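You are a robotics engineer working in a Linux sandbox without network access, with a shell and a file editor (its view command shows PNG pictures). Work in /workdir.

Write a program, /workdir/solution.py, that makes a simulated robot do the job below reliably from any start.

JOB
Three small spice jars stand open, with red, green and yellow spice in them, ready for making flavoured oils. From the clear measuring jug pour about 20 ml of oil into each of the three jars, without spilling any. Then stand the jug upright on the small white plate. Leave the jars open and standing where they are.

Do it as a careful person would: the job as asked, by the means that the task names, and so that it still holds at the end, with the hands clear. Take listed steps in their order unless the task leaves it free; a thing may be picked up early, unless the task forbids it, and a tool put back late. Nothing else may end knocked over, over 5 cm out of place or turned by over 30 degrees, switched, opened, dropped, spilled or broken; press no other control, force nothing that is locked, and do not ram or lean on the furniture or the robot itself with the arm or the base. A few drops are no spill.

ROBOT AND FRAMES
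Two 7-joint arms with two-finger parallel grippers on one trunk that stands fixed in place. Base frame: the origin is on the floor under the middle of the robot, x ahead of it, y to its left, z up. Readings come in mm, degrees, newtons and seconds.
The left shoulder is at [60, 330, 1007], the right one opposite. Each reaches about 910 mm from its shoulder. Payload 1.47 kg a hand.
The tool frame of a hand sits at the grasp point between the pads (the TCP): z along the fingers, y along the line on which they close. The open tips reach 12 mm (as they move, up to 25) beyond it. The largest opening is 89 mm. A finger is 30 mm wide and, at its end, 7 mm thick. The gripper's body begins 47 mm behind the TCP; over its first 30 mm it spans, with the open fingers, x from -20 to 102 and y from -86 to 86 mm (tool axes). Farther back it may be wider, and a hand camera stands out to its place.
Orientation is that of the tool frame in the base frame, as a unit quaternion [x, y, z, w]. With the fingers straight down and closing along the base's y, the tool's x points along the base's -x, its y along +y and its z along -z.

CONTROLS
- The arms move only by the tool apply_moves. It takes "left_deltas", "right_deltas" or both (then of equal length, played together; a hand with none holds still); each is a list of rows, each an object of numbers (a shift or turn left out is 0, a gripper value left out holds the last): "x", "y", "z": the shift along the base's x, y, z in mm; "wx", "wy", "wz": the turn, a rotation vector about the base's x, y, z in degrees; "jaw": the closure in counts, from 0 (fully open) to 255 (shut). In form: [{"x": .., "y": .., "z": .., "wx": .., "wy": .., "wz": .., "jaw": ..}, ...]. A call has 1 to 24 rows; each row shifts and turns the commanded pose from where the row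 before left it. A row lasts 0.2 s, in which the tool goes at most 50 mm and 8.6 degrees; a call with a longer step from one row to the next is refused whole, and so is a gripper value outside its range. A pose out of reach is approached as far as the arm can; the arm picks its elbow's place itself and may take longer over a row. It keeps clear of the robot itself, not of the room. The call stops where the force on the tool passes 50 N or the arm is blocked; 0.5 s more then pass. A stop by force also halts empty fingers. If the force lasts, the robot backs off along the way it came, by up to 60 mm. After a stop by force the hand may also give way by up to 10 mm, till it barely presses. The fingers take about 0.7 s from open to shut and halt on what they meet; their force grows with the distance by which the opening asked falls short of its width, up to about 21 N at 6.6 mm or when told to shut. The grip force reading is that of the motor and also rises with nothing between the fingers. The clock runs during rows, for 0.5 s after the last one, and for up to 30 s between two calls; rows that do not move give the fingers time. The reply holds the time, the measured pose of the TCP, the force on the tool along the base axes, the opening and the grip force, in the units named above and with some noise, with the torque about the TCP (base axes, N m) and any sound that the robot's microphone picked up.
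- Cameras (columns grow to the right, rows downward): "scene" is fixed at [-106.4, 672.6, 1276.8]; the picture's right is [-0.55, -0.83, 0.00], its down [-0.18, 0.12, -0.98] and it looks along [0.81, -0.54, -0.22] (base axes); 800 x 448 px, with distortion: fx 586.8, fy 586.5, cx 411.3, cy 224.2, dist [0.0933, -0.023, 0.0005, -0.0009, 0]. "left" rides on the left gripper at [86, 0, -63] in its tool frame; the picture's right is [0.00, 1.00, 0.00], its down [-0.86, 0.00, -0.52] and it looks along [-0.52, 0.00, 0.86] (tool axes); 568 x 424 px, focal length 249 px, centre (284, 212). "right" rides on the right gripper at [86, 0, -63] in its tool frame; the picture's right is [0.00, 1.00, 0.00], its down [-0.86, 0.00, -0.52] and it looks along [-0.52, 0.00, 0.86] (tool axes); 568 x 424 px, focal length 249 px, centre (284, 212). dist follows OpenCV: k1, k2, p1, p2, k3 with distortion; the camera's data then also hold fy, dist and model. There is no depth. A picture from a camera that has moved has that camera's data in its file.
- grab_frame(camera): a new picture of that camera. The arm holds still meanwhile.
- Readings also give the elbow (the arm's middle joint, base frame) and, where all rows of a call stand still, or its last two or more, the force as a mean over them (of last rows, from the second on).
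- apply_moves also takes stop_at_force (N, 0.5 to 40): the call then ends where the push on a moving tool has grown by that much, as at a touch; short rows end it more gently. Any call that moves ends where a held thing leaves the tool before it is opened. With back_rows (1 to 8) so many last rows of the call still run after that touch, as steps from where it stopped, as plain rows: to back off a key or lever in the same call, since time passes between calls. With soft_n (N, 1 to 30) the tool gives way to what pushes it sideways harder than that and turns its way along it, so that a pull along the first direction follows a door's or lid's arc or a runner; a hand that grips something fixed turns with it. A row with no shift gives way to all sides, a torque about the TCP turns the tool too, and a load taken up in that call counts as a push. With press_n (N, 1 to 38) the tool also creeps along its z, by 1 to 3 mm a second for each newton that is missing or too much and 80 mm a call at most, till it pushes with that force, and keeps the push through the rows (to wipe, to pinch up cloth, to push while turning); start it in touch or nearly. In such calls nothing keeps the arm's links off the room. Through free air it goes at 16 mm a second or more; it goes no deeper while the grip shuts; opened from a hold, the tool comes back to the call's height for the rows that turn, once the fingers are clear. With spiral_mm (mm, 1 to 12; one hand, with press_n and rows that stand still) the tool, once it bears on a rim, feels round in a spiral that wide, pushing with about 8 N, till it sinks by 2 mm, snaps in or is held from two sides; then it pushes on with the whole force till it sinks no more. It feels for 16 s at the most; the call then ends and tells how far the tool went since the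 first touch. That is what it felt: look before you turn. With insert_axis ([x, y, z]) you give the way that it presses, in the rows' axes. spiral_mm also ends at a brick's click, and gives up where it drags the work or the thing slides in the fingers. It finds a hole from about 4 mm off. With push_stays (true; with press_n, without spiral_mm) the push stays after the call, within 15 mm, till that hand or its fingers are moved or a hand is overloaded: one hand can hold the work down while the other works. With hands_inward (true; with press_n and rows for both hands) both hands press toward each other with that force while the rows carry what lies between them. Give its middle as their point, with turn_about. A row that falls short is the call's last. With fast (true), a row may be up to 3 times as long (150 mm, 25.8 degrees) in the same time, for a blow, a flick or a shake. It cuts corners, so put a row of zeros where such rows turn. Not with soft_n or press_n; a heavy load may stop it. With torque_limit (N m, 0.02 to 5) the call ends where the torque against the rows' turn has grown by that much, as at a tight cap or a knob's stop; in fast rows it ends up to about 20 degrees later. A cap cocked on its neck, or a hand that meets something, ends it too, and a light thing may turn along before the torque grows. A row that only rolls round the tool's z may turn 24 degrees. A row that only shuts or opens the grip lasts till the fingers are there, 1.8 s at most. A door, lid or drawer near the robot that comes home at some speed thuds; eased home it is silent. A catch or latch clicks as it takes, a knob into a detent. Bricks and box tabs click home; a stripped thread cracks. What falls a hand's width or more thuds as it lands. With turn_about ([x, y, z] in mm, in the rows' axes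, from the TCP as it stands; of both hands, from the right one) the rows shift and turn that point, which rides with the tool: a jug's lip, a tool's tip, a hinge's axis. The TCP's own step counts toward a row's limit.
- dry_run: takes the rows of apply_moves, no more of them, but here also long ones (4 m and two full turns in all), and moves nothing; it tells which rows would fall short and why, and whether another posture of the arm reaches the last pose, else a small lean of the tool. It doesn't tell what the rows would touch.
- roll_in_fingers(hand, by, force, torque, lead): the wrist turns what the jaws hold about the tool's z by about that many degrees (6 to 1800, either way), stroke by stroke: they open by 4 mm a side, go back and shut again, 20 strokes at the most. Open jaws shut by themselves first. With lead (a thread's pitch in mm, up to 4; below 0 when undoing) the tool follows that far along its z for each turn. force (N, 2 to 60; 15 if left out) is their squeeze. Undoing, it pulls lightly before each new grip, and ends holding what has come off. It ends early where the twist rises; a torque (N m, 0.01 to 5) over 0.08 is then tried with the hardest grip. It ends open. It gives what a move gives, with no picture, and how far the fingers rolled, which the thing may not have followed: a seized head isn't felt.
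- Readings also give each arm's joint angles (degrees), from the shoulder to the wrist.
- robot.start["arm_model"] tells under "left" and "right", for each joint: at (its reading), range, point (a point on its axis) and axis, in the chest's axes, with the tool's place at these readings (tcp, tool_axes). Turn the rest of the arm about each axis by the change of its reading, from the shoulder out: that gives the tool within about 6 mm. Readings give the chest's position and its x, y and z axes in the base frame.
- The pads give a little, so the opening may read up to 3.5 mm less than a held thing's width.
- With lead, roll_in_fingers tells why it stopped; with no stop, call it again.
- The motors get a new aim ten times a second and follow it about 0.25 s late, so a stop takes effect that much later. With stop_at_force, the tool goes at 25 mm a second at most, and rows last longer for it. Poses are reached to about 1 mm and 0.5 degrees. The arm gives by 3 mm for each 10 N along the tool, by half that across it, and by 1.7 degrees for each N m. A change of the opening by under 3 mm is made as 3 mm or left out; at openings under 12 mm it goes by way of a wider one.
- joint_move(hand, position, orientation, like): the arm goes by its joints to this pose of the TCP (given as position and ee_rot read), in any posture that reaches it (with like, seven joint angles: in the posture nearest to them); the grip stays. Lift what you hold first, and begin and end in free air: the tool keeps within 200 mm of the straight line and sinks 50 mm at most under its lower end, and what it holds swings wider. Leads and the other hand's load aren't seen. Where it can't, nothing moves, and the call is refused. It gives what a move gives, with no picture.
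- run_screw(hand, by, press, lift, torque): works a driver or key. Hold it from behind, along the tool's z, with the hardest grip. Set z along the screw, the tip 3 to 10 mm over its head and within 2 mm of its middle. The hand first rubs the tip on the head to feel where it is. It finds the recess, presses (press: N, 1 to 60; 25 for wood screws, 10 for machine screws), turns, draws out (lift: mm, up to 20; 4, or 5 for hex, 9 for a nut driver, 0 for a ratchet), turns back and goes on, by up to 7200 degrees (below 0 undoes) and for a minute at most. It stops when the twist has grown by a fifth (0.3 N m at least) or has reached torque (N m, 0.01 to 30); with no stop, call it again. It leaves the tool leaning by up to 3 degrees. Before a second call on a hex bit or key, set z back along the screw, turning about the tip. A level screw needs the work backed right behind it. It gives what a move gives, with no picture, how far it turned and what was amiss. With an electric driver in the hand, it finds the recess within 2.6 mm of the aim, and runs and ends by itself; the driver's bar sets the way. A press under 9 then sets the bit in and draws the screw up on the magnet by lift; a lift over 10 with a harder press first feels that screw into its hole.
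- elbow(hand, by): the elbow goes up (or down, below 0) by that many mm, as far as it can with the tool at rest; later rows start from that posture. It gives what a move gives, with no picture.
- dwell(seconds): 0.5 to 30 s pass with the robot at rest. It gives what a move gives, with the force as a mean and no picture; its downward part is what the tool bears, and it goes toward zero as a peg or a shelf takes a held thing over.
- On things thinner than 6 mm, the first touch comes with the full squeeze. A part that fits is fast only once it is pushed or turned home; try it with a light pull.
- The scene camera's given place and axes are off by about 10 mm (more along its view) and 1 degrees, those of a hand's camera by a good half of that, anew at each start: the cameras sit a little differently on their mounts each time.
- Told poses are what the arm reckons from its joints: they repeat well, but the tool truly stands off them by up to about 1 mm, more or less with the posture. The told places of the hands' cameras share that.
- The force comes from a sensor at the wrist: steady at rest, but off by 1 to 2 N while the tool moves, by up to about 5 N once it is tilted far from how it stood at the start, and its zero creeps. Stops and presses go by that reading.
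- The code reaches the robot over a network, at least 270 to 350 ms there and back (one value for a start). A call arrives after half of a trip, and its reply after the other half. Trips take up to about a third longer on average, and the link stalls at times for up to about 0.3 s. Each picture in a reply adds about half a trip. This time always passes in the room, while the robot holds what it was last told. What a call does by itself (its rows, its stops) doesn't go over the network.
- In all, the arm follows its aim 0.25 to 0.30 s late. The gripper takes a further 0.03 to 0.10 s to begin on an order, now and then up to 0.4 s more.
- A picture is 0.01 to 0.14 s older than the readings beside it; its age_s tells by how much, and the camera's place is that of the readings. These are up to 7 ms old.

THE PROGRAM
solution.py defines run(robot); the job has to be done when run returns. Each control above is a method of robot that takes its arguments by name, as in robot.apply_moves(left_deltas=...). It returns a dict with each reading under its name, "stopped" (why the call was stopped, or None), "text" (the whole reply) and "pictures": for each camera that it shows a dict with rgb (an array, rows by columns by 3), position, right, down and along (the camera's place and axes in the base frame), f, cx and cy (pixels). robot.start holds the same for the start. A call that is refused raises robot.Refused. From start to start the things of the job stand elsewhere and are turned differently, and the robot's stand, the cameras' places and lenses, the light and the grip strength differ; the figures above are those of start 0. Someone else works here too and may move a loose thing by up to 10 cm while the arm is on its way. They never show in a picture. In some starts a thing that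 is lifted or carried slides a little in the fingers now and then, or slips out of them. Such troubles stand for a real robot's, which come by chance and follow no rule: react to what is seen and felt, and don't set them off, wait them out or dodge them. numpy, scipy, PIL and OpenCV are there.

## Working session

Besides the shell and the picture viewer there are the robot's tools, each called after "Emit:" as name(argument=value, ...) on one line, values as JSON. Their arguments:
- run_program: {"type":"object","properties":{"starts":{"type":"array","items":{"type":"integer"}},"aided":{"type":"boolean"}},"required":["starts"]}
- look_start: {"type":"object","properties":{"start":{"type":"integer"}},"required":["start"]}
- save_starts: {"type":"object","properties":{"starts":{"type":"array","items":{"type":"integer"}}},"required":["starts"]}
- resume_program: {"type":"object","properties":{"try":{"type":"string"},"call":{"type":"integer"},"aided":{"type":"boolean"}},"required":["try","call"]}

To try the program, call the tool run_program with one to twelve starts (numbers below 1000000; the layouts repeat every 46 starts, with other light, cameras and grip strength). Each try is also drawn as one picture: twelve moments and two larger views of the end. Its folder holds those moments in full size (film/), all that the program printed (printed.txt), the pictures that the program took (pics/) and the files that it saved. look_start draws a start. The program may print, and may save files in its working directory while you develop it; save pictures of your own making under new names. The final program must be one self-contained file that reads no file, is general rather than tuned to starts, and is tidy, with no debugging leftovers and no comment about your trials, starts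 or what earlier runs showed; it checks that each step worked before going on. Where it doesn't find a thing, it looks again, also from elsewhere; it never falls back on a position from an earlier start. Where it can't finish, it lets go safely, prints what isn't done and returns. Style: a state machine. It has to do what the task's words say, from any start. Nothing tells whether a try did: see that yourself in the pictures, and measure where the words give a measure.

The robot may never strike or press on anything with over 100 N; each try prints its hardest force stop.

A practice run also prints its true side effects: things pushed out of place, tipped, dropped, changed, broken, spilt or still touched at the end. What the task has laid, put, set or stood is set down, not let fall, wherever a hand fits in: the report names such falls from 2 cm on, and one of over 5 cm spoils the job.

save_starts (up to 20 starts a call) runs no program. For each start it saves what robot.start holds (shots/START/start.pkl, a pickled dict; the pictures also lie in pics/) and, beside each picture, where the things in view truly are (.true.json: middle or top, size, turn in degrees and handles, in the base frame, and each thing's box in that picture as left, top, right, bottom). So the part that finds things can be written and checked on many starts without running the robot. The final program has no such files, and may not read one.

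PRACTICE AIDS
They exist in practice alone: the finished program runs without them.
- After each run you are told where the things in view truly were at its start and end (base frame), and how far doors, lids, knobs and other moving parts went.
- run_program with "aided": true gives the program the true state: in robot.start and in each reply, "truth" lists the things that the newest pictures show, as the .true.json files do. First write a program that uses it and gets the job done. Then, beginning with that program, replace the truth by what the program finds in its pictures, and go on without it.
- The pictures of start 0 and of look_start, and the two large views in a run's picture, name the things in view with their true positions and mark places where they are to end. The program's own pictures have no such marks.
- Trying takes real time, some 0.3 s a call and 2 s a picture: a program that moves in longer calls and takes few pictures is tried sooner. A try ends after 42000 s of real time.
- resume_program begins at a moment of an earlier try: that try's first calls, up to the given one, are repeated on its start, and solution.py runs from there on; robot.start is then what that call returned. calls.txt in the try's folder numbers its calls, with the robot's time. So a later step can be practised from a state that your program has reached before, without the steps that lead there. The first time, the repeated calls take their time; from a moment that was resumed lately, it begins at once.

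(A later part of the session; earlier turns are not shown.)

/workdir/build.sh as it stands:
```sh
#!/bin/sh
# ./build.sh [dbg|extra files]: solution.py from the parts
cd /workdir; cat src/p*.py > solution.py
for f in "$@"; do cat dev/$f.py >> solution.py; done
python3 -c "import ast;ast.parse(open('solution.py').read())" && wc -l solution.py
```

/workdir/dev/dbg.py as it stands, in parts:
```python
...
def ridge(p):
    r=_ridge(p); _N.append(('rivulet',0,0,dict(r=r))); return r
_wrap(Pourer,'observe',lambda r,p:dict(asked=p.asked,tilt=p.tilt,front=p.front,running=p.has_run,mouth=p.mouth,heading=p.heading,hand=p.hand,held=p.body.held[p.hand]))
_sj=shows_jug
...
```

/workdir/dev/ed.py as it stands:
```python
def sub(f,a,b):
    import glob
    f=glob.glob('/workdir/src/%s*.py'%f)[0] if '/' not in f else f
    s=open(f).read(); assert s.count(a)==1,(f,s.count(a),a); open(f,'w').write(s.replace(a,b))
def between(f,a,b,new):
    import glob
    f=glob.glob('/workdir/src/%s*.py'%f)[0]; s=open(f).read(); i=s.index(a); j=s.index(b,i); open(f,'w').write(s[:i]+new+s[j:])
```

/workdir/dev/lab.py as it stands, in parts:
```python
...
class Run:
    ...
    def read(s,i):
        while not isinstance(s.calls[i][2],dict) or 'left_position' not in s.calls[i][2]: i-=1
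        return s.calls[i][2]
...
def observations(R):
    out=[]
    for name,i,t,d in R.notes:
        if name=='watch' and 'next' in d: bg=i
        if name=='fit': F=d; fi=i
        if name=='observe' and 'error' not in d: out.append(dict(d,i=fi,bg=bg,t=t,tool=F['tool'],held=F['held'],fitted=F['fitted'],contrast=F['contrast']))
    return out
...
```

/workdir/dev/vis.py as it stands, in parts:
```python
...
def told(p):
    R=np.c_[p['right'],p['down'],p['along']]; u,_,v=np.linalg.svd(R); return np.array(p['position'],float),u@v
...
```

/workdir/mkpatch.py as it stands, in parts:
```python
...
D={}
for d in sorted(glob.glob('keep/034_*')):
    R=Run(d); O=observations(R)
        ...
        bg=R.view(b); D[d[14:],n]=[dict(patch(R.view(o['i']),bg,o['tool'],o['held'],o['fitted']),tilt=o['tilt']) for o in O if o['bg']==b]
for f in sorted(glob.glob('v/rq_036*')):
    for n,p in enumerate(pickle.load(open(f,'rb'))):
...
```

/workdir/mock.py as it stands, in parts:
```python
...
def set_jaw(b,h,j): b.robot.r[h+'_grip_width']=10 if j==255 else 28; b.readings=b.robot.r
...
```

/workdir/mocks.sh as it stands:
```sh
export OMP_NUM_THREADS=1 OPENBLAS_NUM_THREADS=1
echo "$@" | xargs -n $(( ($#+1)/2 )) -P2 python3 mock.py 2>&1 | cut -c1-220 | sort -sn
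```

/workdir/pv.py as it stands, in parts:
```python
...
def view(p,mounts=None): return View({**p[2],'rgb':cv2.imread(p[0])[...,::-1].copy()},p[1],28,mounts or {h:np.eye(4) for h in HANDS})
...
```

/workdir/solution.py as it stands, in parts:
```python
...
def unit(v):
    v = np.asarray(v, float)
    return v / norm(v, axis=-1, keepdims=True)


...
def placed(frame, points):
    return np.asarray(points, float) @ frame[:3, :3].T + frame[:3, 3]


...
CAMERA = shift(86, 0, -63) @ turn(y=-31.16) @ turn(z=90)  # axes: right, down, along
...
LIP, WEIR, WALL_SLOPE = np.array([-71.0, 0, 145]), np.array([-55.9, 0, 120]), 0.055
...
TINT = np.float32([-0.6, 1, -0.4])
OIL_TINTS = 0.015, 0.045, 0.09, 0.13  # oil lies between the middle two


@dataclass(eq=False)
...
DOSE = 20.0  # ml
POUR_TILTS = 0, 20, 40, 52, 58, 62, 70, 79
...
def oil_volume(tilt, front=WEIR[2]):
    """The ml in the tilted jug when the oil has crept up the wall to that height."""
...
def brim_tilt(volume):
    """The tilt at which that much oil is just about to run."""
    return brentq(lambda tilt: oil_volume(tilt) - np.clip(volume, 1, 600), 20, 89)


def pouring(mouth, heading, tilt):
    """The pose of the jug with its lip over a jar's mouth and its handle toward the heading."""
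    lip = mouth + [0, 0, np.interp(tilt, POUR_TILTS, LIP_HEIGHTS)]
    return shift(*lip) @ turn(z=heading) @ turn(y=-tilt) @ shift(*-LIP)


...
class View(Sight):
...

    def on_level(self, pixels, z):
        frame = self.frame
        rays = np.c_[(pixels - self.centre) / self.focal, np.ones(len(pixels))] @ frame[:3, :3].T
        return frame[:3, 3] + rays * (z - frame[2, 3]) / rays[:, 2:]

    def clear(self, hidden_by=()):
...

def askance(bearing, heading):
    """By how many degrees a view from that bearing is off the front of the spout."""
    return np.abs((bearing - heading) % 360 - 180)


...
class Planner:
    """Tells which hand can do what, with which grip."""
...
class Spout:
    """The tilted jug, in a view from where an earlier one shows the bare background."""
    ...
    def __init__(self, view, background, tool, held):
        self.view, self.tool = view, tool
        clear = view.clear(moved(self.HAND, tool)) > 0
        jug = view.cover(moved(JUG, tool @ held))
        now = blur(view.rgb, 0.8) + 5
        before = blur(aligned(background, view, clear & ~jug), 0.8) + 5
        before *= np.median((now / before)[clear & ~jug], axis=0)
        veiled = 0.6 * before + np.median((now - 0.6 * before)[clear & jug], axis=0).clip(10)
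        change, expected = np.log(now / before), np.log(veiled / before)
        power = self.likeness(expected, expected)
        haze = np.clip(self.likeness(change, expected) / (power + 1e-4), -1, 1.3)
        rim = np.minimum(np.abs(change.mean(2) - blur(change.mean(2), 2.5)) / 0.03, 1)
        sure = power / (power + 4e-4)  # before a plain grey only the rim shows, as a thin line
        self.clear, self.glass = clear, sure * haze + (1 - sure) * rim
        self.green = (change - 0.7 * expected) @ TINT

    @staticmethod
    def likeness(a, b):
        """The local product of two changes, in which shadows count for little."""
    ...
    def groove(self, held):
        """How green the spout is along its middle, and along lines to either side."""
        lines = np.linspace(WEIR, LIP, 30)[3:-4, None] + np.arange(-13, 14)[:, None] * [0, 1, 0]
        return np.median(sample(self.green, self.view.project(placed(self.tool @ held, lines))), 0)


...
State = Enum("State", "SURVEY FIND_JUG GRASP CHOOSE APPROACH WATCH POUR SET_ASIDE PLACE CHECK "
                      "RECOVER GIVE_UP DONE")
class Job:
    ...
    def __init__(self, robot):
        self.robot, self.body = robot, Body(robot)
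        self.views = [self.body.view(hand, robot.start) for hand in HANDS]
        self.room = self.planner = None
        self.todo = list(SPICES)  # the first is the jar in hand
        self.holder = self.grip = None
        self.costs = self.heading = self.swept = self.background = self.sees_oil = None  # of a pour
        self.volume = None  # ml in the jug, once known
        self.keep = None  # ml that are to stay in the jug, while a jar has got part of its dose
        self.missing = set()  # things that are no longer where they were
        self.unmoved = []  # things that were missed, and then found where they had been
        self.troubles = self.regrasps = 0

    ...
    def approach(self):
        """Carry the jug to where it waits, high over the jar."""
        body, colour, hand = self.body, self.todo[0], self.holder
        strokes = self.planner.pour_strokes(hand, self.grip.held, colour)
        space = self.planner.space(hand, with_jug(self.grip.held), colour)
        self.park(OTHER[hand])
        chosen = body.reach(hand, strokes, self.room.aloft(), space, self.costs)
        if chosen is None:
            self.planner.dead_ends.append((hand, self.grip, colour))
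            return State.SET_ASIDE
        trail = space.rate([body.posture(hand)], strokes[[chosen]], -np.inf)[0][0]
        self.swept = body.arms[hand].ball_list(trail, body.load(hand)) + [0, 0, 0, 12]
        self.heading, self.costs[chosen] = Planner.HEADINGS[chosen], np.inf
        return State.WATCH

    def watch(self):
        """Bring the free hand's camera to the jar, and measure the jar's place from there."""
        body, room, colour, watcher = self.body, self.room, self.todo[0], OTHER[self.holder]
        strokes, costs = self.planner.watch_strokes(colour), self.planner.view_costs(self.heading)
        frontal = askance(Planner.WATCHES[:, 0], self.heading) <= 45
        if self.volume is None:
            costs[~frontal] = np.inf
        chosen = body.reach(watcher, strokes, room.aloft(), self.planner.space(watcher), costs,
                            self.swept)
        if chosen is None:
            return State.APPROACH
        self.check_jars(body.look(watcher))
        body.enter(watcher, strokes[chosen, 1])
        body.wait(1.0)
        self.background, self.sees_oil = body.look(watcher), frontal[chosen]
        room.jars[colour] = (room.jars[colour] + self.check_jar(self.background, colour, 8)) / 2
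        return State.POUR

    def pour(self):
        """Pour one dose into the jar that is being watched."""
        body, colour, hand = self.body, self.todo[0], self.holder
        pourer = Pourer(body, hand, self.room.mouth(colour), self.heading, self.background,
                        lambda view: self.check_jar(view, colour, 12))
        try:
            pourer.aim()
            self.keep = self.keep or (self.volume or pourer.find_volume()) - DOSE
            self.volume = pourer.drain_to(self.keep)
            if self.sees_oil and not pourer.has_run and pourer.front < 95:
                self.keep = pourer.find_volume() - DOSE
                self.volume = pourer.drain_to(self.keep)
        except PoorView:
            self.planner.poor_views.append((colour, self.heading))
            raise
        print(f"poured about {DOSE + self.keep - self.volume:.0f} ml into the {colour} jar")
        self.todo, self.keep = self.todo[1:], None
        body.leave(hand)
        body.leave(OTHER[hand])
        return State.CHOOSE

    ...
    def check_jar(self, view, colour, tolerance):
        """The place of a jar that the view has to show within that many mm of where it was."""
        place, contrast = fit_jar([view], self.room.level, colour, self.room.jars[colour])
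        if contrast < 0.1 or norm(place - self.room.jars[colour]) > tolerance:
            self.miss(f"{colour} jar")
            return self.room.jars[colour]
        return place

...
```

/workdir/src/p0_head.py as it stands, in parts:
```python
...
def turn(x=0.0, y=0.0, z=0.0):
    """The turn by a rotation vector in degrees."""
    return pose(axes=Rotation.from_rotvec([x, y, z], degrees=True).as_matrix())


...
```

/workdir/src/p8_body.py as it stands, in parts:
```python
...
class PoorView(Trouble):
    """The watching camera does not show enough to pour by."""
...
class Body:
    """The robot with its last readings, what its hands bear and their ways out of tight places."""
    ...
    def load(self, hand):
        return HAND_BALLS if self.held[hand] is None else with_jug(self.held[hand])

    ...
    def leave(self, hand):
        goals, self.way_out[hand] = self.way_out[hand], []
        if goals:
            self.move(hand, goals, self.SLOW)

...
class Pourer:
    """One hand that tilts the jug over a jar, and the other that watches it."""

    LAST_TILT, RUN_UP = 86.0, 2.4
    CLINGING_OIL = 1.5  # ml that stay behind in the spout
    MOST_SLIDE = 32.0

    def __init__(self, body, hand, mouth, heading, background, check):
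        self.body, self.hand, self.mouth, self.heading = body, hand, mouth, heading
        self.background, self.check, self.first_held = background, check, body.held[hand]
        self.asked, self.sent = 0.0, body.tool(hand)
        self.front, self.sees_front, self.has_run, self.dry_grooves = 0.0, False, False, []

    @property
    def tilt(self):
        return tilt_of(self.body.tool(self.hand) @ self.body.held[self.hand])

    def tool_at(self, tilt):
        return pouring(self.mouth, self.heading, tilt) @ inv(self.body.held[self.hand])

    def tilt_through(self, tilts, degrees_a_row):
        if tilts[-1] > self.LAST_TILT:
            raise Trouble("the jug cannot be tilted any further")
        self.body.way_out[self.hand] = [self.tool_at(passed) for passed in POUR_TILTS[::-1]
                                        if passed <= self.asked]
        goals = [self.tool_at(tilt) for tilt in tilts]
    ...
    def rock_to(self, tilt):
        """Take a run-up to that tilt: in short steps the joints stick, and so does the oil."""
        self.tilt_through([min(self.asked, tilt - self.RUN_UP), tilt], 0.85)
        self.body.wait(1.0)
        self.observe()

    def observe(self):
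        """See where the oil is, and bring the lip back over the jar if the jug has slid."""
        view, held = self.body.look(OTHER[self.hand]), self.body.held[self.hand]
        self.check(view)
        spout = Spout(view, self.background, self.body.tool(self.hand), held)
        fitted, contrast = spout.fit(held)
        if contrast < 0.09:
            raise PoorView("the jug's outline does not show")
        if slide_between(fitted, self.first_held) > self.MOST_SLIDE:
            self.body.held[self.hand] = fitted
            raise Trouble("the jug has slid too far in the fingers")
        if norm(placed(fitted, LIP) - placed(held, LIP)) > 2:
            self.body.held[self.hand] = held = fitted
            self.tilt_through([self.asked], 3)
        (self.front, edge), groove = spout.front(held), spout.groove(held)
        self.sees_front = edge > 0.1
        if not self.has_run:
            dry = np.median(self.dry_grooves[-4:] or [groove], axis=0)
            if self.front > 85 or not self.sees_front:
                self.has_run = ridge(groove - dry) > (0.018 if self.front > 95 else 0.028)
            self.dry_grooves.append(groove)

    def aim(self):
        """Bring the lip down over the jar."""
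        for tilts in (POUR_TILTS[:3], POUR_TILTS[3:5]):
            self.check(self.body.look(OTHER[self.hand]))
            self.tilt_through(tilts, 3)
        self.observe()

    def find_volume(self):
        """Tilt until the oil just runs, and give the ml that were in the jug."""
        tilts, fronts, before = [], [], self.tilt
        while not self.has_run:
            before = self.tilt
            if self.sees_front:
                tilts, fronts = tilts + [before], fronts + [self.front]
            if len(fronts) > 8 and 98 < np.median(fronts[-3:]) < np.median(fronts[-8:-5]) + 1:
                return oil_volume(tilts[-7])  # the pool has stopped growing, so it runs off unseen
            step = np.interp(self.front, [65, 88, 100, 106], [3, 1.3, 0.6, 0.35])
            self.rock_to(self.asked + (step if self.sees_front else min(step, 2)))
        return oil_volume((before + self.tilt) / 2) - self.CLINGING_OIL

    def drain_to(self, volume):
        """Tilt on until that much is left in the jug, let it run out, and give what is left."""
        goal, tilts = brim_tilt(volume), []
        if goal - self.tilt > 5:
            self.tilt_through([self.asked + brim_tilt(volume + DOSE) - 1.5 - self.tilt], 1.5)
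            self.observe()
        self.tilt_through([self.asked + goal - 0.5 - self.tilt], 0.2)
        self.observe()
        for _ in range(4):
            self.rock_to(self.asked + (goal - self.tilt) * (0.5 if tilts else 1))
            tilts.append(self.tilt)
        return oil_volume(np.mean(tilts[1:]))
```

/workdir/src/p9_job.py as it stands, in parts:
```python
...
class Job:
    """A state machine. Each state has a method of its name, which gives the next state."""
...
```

```bash
cd /workdir && python3 - <<'E'
import sys; sys.path.insert(0,'dev')
from ed import *
sub('p1','''OIL_TINTS = 0.015, 0.045, 0.09, 0.13  # oil lies between the middle two
''','''OIL_TINTS = 0.015, 0.045, 0.09, 0.13  # oil lies between the middle two
GLARE = 205  # where a lamp is mirrored this brightly, colours are clipped and their tint flickers
''')
sub('p3','''    def on_level(self, pixels, z):
        frame = self.frame
        rays = np.c_[(pixels - self.centre) / self.focal, np.ones(len(pixels))] @ frame[:3, :3].T
        return frame[:3, 3] + rays * (z - frame[2, 3]) / rays[:, 2:]
''','''    def rays(self, pixels):
        local = np.c_[(pixels - self.centre) / self.focal, np.ones(len(pixels))]
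        return local @ self.frame[:3, :3].T

    def on_level(self, pixels, z):
        eye, rays = self.frame[:3, 3], self.rays(pixels)
        return eye + rays * (z - eye[2]) / rays[:, 2:]

    def glare(self):
        """The directions in which the view is dazzled."""
        bright = ndimage.binary_opening(self.gray > GLARE, np.ones((5, 5)))
        return unit(self.rays(5.0 * np.argwhere(bright[::5, ::5])[:, ::-1]))
''')
sub('p6','''def askance(bearing, heading):''','''def dazzled(strokes, mouth, heading, glare):
    """Which watching strokes end with one of those directions behind the spout."""
    spout = placed(pouring(mouth, heading, 68), [WEIR, LIP])
    rays = unit(spout - (strokes[:, -1] @ CAMERA)[:, None, :3, 3])
    return (rays @ glare.T).max((1, 2), initial=-1) > np.cos(np.radians(3.5))


def askance(bearing, heading):''')
sub('p7','''        before *= np.median((now / before)[clear & ~jug], axis=0)
''','''        glare = jug & (np.minimum(now.mean(2), before.mean(2)) > GLARE - 5)
        before *= np.median((now / before)[clear & ~jug], axis=0)
''')
sub('p7','''        self.green = (change - 0.7 * expected) @ TINT
''','''        self.green = (change - 0.7 * expected) @ TINT
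        if glare.any():
            self.green[glare] -= np.median(self.green[glare])
''')
sub('p8','''    MOST_SLIDE = 32.0
''','''    BRIMMING = 107.0  # the pool is seen this far up the wall shortly before the oil runs
    MOST_SLIDE = 32.0
''')
sub('p8','''        self.front, self.sees_front, self.has_run, self.dry_grooves = 0.0, False, False, []
''','''        self.tilts, self.runs = [], []  # at each look: the tilt, and whether a rivulet showed
        self.fronts, self.dry_grooves = [0.0], []
''')
sub('p8','''    def tool_at(self, tilt):''','''    @property
    def front(self):
        return np.median(self.fronts[-3:])

    def tool_at(self, tilt):''')
between('p8','        (self.front, edge), groove =','    def aim(self):','''        (front, edge), groove = spout.front(held), spout.groove(held)
        if edge > 0.1:
            self.fronts.append(front)
        rivulet = ridge(groove - np.median(self.dry_grooves[-5:] or [groove], axis=0))
        self.tilts.append(self.tilt)
        self.runs.append(rivulet > (0.018 if max(self.fronts[-2:]) > 100 else 0.03))
        if not self.runs[-1]:
            self.dry_grooves.append(groove)

''')
between('p8','    def find_volume(self):','    def drain_to(self','''    def find_volume(self):
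        """Tilt until the oil is twice seen to run, and give the ml that were in the jug."""
        highest, since = 0.0, POUR_TILTS[4] + 2  # how far the pool has crept, and at what tilt
        while sum(self.runs[-3:]) < 2:
            if highest < self.BRIMMING and self.front > highest + 1:
                highest, since = self.front, max(since, self.tilt)
            if self.tilt > since + 3:
                if highest < 98:
                    raise PoorView("the oil in the jug does not show")
                return oil_volume(since + 0.7)  # the pool has stopped growing: it runs off unseen
            reached = self.BRIMMING if any(self.runs[-2:]) else max(self.fronts[-2:])
            self.rock_to(self.asked + np.interp(reached, [78, 88, 100, 106], [2, 1.3, 0.6, 0.35]))
        onset = self.runs.index(True, -3)
        return oil_volume(np.mean(self.tilts[onset - 1:onset + 1])) - self.CLINGING_OIL

''')
between('p8','        goal, tilts = brim_tilt(volume), []','        if goal - self.tilt > 5','''        goal = brim_tilt(volume)
''')
s=open('src/p8_body.py').read(); i=s.index('        for _ in range(4):\n            self.rock_to')
s=s[:i]+'''        for gain in (1, 0.5, 0.5, 0.5):
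            self.rock_to(self.asked + gain * (goal - self.tilt))
        return oil_volume(np.mean(self.tilts[-3:]))

    def stayed_dry(self):
        """Whether draining showed no rivulet and a pool that is short of the spout."""
        return not any(self.runs[-5:]) and self.front < self.BRIMMING

'''
open('src/p8_body.py','w').write(s)
sub('p9','''        self.costs = self.heading = self.swept = self.background = self.sees_oil = None  # of a pour
''','''        self.costs = self.heading = self.swept = None  # of the pour in hand
        self.background = self.glare = self.sees_oil = None  # of the view that watches it
''')
sub('p9','''        self.heading, self.costs[chosen] = Planner.HEADINGS[chosen], np.inf
''','''        self.heading, self.costs[chosen] = Planner.HEADINGS[chosen], np.inf
        self.glare = np.empty((0, 3))
''')
sub('p9','''        """Bring the free hand's camera to the jar, and measure the jar's place from there."""
''','''        """Bring the free hand's camera to the jar, and measure the jar's place from there.

        To measure the oil, it has to face the spout and should have no glare behind it.
        """
''')
sub('p9','''        if self.volume is None:
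            costs[~frontal] = np.inf
''','''        in_glare = dazzled(strokes, room.mouth(colour), self.heading, self.glare)
        if self.volume is None:
            costs = np.where(frontal, costs + 5 * in_glare, np.inf)
''')
sub('p9','''        room.jars[colour] = (room.jars[colour] + self.check_jar(self.background, colour, 8)) / 2
''','''        if self.volume is None and not in_glare[chosen]:
            self.glare = np.r_[self.glare, self.background.glare()]
            if dazzled(strokes, room.mouth(colour), self.heading, self.glare)[chosen]:
                body.leave(watcher)
                return State.WATCH
        room.jars[colour] = (room.jars[colour] + self.check_jar(self.background, colour, 8)) / 2
''')
sub('p9','''            if self.sees_oil and not pourer.has_run and pourer.front < 95:
                self.keep = pourer.find_volume() - DOSE
                self.volume = pourer.drain_to(self.keep)
''','''            if self.sees_oil and pourer.stayed_dry():
                self.volume = self.keep = None
                raise PoorView("no oil has run")
''')
sub('dev/dbg.py','front=p.front,running=p.has_run','front=p.fronts[-1],running=p.runs[-1]')
E
./build.sh; awk 'length>100' solution.py; cat dev/dry.py; grep -n "has_run\|sees_front" -r dev/*.py mock.py | cut -c1-120; tail -c 1500 mock.py
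cat > t51.py <<'E'
"""new Pourer logic on saved pours (poses as logged)"""
from pv import *
def frames():
    for d in sorted(glob.glob('keep/034_*')):
        R=Run(d); O=observations(R); b=O[0]['bg']
        yield d[14:],R.view(b),O[0]['mouth'],O[0]['heading'],[(R.view(o['i']),o['tool'],o['held'],o['fitted'],o['tilt']) for o in O if o['bg']==b]
    for f in sorted(glob.glob('v/rq_036*')):
        p=pickle.load(open(f,'rb'))[0]
        yield f[-7:-4],view(p['pics'][0],p['mounts']),p['mouth'],p['heading'],[(view(p['pics'][l['k']],p['mounts']),l['tool'],l['held'],l['fitted'],l['tilt']) for l in p['log']]
for name,bg,mouth,hd,F in frames():
    fronts=[0.];dry=[];runs=[];highest,since=0,60;out=[];ans=None
    for v,tool,held,fit,tilt in F:
        s=Spout(v,bg,tool,held); (f,e),g=s.front(fit),s.groove(fit)
        if e>.1: fronts.append(f)
        r=ridge(g-np.median(dry[-5:] or [g],axis=0)); runs.append(r>(.018 if max(fronts[-2:])>100 else .03))
        if not runs[-1]: dry.append(g)
        fr=np.median(fronts[-3:])
        if ans is None and sum(runs[-3:])>=2: ans=(F[runs.index(True,-3)][4],since,highest)
        if ans is None and highest<107 and fr>highest+1: highest,since=fr,max(since,tilt)
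        out.append('R' if runs[-1] else '.' if e>.1 else '?')
    tool=bg.told@inv(CAMERA); gl=bg.glare()
    print('%4s'%name,''.join(out).rjust(28),'first seen %.1f  minus since %.1f  highest %.0f'%(ans[0],ans[0]-ans[1],ans[2]) if ans else 'none',' glare rays',len(gl),'dazzled',dazzled(tool[None,None],mouth,hd,gl)[0])
E
python3 -W ignore t51.py
```

```text
1750 solution.py

def _aim(s): s.check(s.body.look(OTHER[s.hand])); s.tilt_through([5],3)
Pourer.aim=_aim; Pourer.find_volume=lambda s:130.; Pourer.drain_to=lambda s,v:v
mock.py:24:Pourer.observe=lambda p:setattr(p,'has_run',True); Pourer.find_volume=lambda p:100.
(j): j.look_round(j.room.plate); j.ok=True; return State.DONE
Job.survey=lambda j:State.FIND_JUG; Job.find_jug=find_jug; Job.check=check
Pourer.observe=lambda p:setattr(p,'has_run',True); Pourer.find_volume=lambda p:100.
def play(n,seed=0):
    room,st=room_of(n); F=Fake(st); j=F.job=Job(F); j.room=room; j.planner=Planner(j.body.arms,room); j.ok=False; j.body.rng=np.random.default_rng(seed); log=[]; t=time.time()
    globals()['print']=lambda *a:log.append('!'+' '.join(a)[:24]) if 'poured' not in a[0] else 0
    for name in ('grasp','pour','set_aside'):
        def f(name=name):
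            w=j.watching if hasattr(j,'watching') else ''; c=j.todo[:1]; r=getattr(Job,name)(j)
            log.append({'grasp':lambda:j.holder[0].upper()+str([g is j.grip for g in GRIPS].index(True)),'pour':lambda:c[0][0]+'(%d,%d)'%(abs(wrap(np.degrees(np.arctan2(*(Pourer.last.eye-Pourer.last.mouth)[1::-1]))-Pourer.last.heading-180)),norm((Pourer.last.eye)-Pourer.last.mouth)),'set_aside':lambda:'_'}[name]()); return r
        setattr(j,name,f)
    j.run(); del globals()['print']; print(n,'OK ' if j.ok else 'BAD',' '.join(l for k,l in enumerate(log) if l!=log[k-1] or not k)[:200],'| carry',F.carry,'cpu',round(time.time()-t),flush=True); return j
_i=Pourer.__init__
def init(p,*a): _i(p,*a); Pourer.last=p; p.eye=(p.body.tool(OTHER[p.hand])@CAMERA)[:3,3]
Pourer.__init__=init
if __name__=='__main__' and sys.argv[0].endswith('mock.py'):
    for n in sys.argv[1:]: play(int(n),int(os.environ.get('SEED',0)))
  14       ................RRRRRR first seen 67.9  minus since 1.6  highest 107  glare rays 111 dazzled True
  18        ...............RRRRR. first seen 71.0  minus since 1.0  highest 109  glare rays 220 dazzled False
  19              ?........RRRRRR first seen 66.4  minus since 0.0  highest 107  glare rays 240 dazzled False
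  20           ............RRRRRR first seen 70.3  minus since 0.4  highest 108  glare rays 392 dazzled False
  21          .............RRRRRR first seen 69.7  minus since 0.6  highest 110  glare rays 164 dazzled False
  22        ...............RRRRRR first seen 69.1  minus since 0.8  highest 109  glare rays 166 dazzled True
  24              ??.......RRRRRR first seen 67.7  minus since 0.0  highest 107  glare rays 48 dazzled False
  25           ............RRRRRR first seen 66.8  minus since 0.0  highest 111  glare rays 420 dazzled False
  26          .............RRRR.R first seen 70.5  minus since 0.0  highest 111  glare rays 40 dazzled False
  27           ............RRRRRR first seen 69.1  minus since 1.0  highest 107  glare rays 52 dazzled False
  32            ...........RRRRRR first seen 68.0  minus since 0.4  highest 107  glare rays 280 dazzled False
   5           ............RRRRRR first seen 68.3  minus since 0.3  highest 108  glare rays 108 dazzled False
 462           ............RRRRRR first seen 66.8  minus since 2.1  highest 107  glare rays 413 dazzled False
 463          .............RRRRRR first seen 68.6  minus since 1.4  highest 107  glare rays 373 dazzled False
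 490          .............RRRRRR first seen 66.6  minus since 0.7  highest 109  glare rays 43 dazzled True
 493   ...................R...... none  glare rays 73 dazzled True
 495        ...............RRRRRR first seen 68.9  minus since 1.3  highest 108  glare rays 1131 dazzled True
 497        ...............RRRRRR first seen 66.7  minus since 1.4  highest 109  glare rays 35 dazzled True
 498           ............RRRRRR first seen 67.7  minus since 0.7  highest 107  glare rays 366 dazzled False
 499        ...............RRRRRR first seen 69.0  minus since 0.7  highest 110  glare rays 85 dazzled False
 500           ............RRRRRR first seen 70.9  minus since 0.7  highest 108  glare rays 102 dazzled False
 501       ................RRRRRR first seen 69.9  minus since 1.1  highest 111  glare rays 54 dazzled True
 502                  ?.......... none  glare rays 575 dazzled True
 503        ...............RRRR.. first seen 70.9  minus since 1.0  highest 108  glare rays 27 dazzled False
```

```bash
cd /workdir && python3 - <<'E'
import sys; sys.path.insert(0,'dev')
from ed import *
sub('p8','''        self.tilts.append(self.tilt)
        self.runs.append(rivulet > (0.018 if max(self.fronts[-2:]) > 100 else 0.03))
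        if not self.runs[-1]:
''','''        limit = 0.018 if max(self.fronts[-2:]) > 100 else 0.03
        self.tilts.append(self.tilt)
        self.runs.append(rivulet > limit)
        if rivulet < 0.7 * limit:
''')
sub('p8','''            if self.tilt > since + 3:
''','''            if self.tilt > since + 3 and not self.runs[-1]:
''')
sub('./mock.py',"Pourer.observe=lambda p:setattr(p,'has_run',True);","Pourer.observe=lambda p:(p.runs.append(True),p.tilts.append(p.tilt));")
open('dev/dry.py','a').write("Pourer.stayed_dry=lambda s:False\n")
open('dev/first.py','w').write('''
_pouring=pouring
def pouring(mouth,heading,tilt): return _pouring(mouth+turn(z=heading)[:3,0]*42,heading,tilt)
_choose=Job.choose
Job.choose=lambda j:_choose(j) if len(j.todo)==3 else State.DONE
''')
E
sed -n 8,22p mock.py | cut -c1-260; sed -n '/^class Pourer/,$p' src/p8_body.py
```

```text
    return pickle.load(open(f,'rb'))
class Fake:
    class Refused(Exception): pass
    def __init__(s,st): s.start=st; s.r=dict(st,stopped=None); s.arms={h:Arm(st,h) for h in HANDS}; s.rows=0; s.carry=0
    def apply_moves(s,**k):
        h='left' if 'left_deltas' in k else 'right'; A=s.arms[h]; q=np.radians([s.r[h+'_joint angles']]); T=A.forward(q)[0][0]
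        for w in k[h+'_deltas']:
            g=lambda a:w.get(a,0); p=T[:3,3]+[g('x'),g('y'),g('z')]; T=turn(g('wx'),g('wy'),g('wz'))@T; T[:3,3]=p; q=A.solve(T[None],q,10)[0]; s.rows+=1; s.carry+=s.job.holder==h
        T=A.forward(q)[0][0]; s.r={**s.r,h+'_joint angles':np.degrees(q[0]),h+'_position':T[:3,3],h+'_ee_rot':Rotation.from_matrix(T[:3,:3]).as_quat()}; return s.r
def set_jaw(b,h,j): b.robot.r[h+'_grip_width']=10 if j==255 else 28; b.readings=b.robot.r
def lower(b,h,d): b.play(h,[dict(z=-34)]); return True
Body.set_jaw=set_jaw; Body.lower=lower; Body.view=Body.look=lambda *a:0; Body.wait=lambda *a:0; Body.weight=lambda b,h:3*(b.opening(h)<20)
shows_jug=lambda *a:True; Job.check_jars=Job.check_plate=lambda *a:0; Job.check_jar=lambda j,v,c,t:j.room.jars[c]
def find_jug(j): j.look_round(j.room.jug[:2,3]); return State.GRASP
def check(j): j.look_round(j.room.plate); j.ok=True; return State.DONE
class Pourer:
    """One hand that tilts the jug over a jar, and the other that watches it."""

    LAST_TILT, RUN_UP = 86.0, 2.4
    CLINGING_OIL = 1.5  # ml that stay behind in the spout
    BRIMMING = 107.0  # the pool is seen this far up the wall shortly before the oil runs
    MOST_SLIDE = 32.0

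    def __init__(self, body, hand, mouth, heading, background, check):
        self.body, self.hand, self.mouth, self.heading = body, hand, mouth, heading
        self.background, self.check, self.first_held = background, check, body.held[hand]
        self.asked, self.sent = 0.0, body.tool(hand)
        self.tilts, self.runs = [], []  # at each look: the tilt, and whether a rivulet showed
        self.fronts, self.dry_grooves = [0.0], []

    @property
    def tilt(self):
        return tilt_of(self.body.tool(self.hand) @ self.body.held[self.hand])

    @property
    def front(self):
        return np.median(self.fronts[-3:])

    def tool_at(self, tilt):
        return pouring(self.mouth, self.heading, tilt) @ inv(self.body.held[self.hand])

    def tilt_through(self, tilts, degrees_a_row):
        if tilts[-1] > self.LAST_TILT:
            raise Trouble("the jug cannot be tilted any further")
        self.body.way_out[self.hand] = [self.tool_at(passed) for passed in POUR_TILTS[::-1]
                                        if passed <= self.asked]
        goals = [self.tool_at(tilt) for tilt in tilts]
        self.body.move(self.hand, goals, (Body.SLOW[0], degrees_a_row), self.sent)
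        self.asked, self.sent = tilts[-1], goals[-1]

    def rock_to(self, tilt):
        """Take a run-up to that tilt: in short steps the joints stick, and so does the oil."""
        self.tilt_through([min(self.asked, tilt - self.RUN_UP), tilt], 0.85)
        self.body.wait(1.0)
        self.observe()

    def observe(self):
        """See where the oil is, and bring the lip back over the jar if the jug has slid."""
        view, held = self.body.look(OTHER[self.hand]), self.body.held[self.hand]
        self.check(view)
        spout = Spout(view, self.background, self.body.tool(self.hand), held)
        fitted, contrast = spout.fit(held)
        if contrast < 0.09:
            raise PoorView("the jug's outline does not show")
        if slide_between(fitted, self.first_held) > self.MOST_SLIDE:
            self.body.held[self.hand] = fitted
            raise Trouble("the jug has slid too far in the fingers")
        if norm(placed(fitted, LIP) - placed(held, LIP)) > 2:
            self.body.held[self.hand] = held = fitted
            self.tilt_through([self.asked], 3)
        (front, edge), groove = spout.front(held), spout.groove(held)
        if edge > 0.1:
            self.fronts.append(front)
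        rivulet = ridge(groove - np.median(self.dry_grooves[-5:] or [groove], axis=0))
        limit = 0.018 if max(self.fronts[-2:]) > 100 else 0.03
        self.tilts.append(self.tilt)
        self.runs.append(rivulet > limit)
        if rivulet < 0.7 * limit:
            self.dry_grooves.append(groove)

    def aim(self):
        """Bring the lip down over the jar."""
        for tilts in (POUR_TILTS[:3], POUR_TILTS[3:5]):
            self.check(self.body.look(OTHER[self.hand]))
            self.tilt_through(tilts, 3)
        self.observe()

    def find_volume(self):
        """Tilt until the oil is twice seen to run, and give the ml that were in the jug."""
        highest, since = 0.0, POUR_TILTS[4] + 2  # how far the pool has crept, and at what tilt
        while sum(self.runs[-3:]) < 2:
            if highest < self.BRIMMING and self.front > highest + 1:
                highest, since = self.front, max(since, self.tilt)
            if self.tilt > since + 3 and not self.runs[-1]:
                if highest < 98:
                    raise PoorView("the oil in the jug does not show")
                return oil_volume(since + 0.7)  # the pool has stopped growing: it runs off unseen
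            reached = self.BRIMMING if any(self.runs[-2:]) else max(self.fronts[-2:])
            self.rock_to(self.asked + np.interp(reached, [78, 88, 100, 106], [2, 1.3, 0.6, 0.35]))
        onset = self.runs.index(True, -3)
        return oil_volume(np.mean(self.tilts[onset - 1:onset + 1])) - self.CLINGING_OIL

    def drain_to(self, volume):
        """Tilt on until that much is left in the jug, let it run out, and give what is left."""
        goal = brim_tilt(volume)
        if goal - self.tilt > 5:
            self.tilt_through([self.asked + brim_tilt(volume + DOSE) - 1.5 - self.tilt], 1.5)
            self.observe()
        self.tilt_through([self.asked + goal - 0.5 - self.tilt], 0.2)
        self.observe()
        for gain in (1, 0.5, 0.5, 0.5):
            self.rock_to(self.asked + gain * (goal - self.tilt))
        return oil_volume(np.mean(self.tilts[-3:]))

    def stayed_dry(self):
        """Whether draining showed no rivulet and a pool that is short of the spout."""
        return not any(self.runs[-5:]) and self.front < self.BRIMMING
```

```bash
cd /workdir && python3 - <<'E'
import sys; sys.path.insert(0,'dev')
from ed import *
sub('./mock.py',"Body.view=Body.look=lambda *a:0;","Body.view=Body.look=lambda *a:Glary();")
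sub('./mock.py',"def set_jaw(b,h,j)","class Glary:\n    def glare(s): return np.array([(turn(z=a)@turn(y=e))[:3,0] for a in range(100,120,2) for e in range(30,52,2)])\ndef set_jaw(b,h,j)")
E
sh mocks.sh 5 7 14 28 31 16 8 32; ./build.sh dbg first
```

```text
5 OK  L4 _ L0 r(15,205) _ L0 y(0,205) g(30,279) | carry 536 cpu 17
7 OK  L0 r(15,205) g(0,204) y(0,279) | carry 416 cpu 10
8 OK  R1 g(15,204) y(15,205) r(14,205) | carry 477 cpu 11
14 OK  L5 _ L0 r(14,204) g(0,204) y(0,204) | carry 449 cpu 12
16 OK  L4 _ L0 r(14,205) y(0,204) g(0,205) | carry 507 cpu 14
28 OK  R1 g(0,205) y(0,280) _ R1 r(15,205) _ L1 | carry 498 cpu 17
31 OK  R1 r(0,205) g(0,205) y(45,350) _ L1 | carry 480 cpu 11
32 OK  L0 y(0,204) g(15,205) r(29,204) | carry 443 cpu 8
1797 solution.py
```

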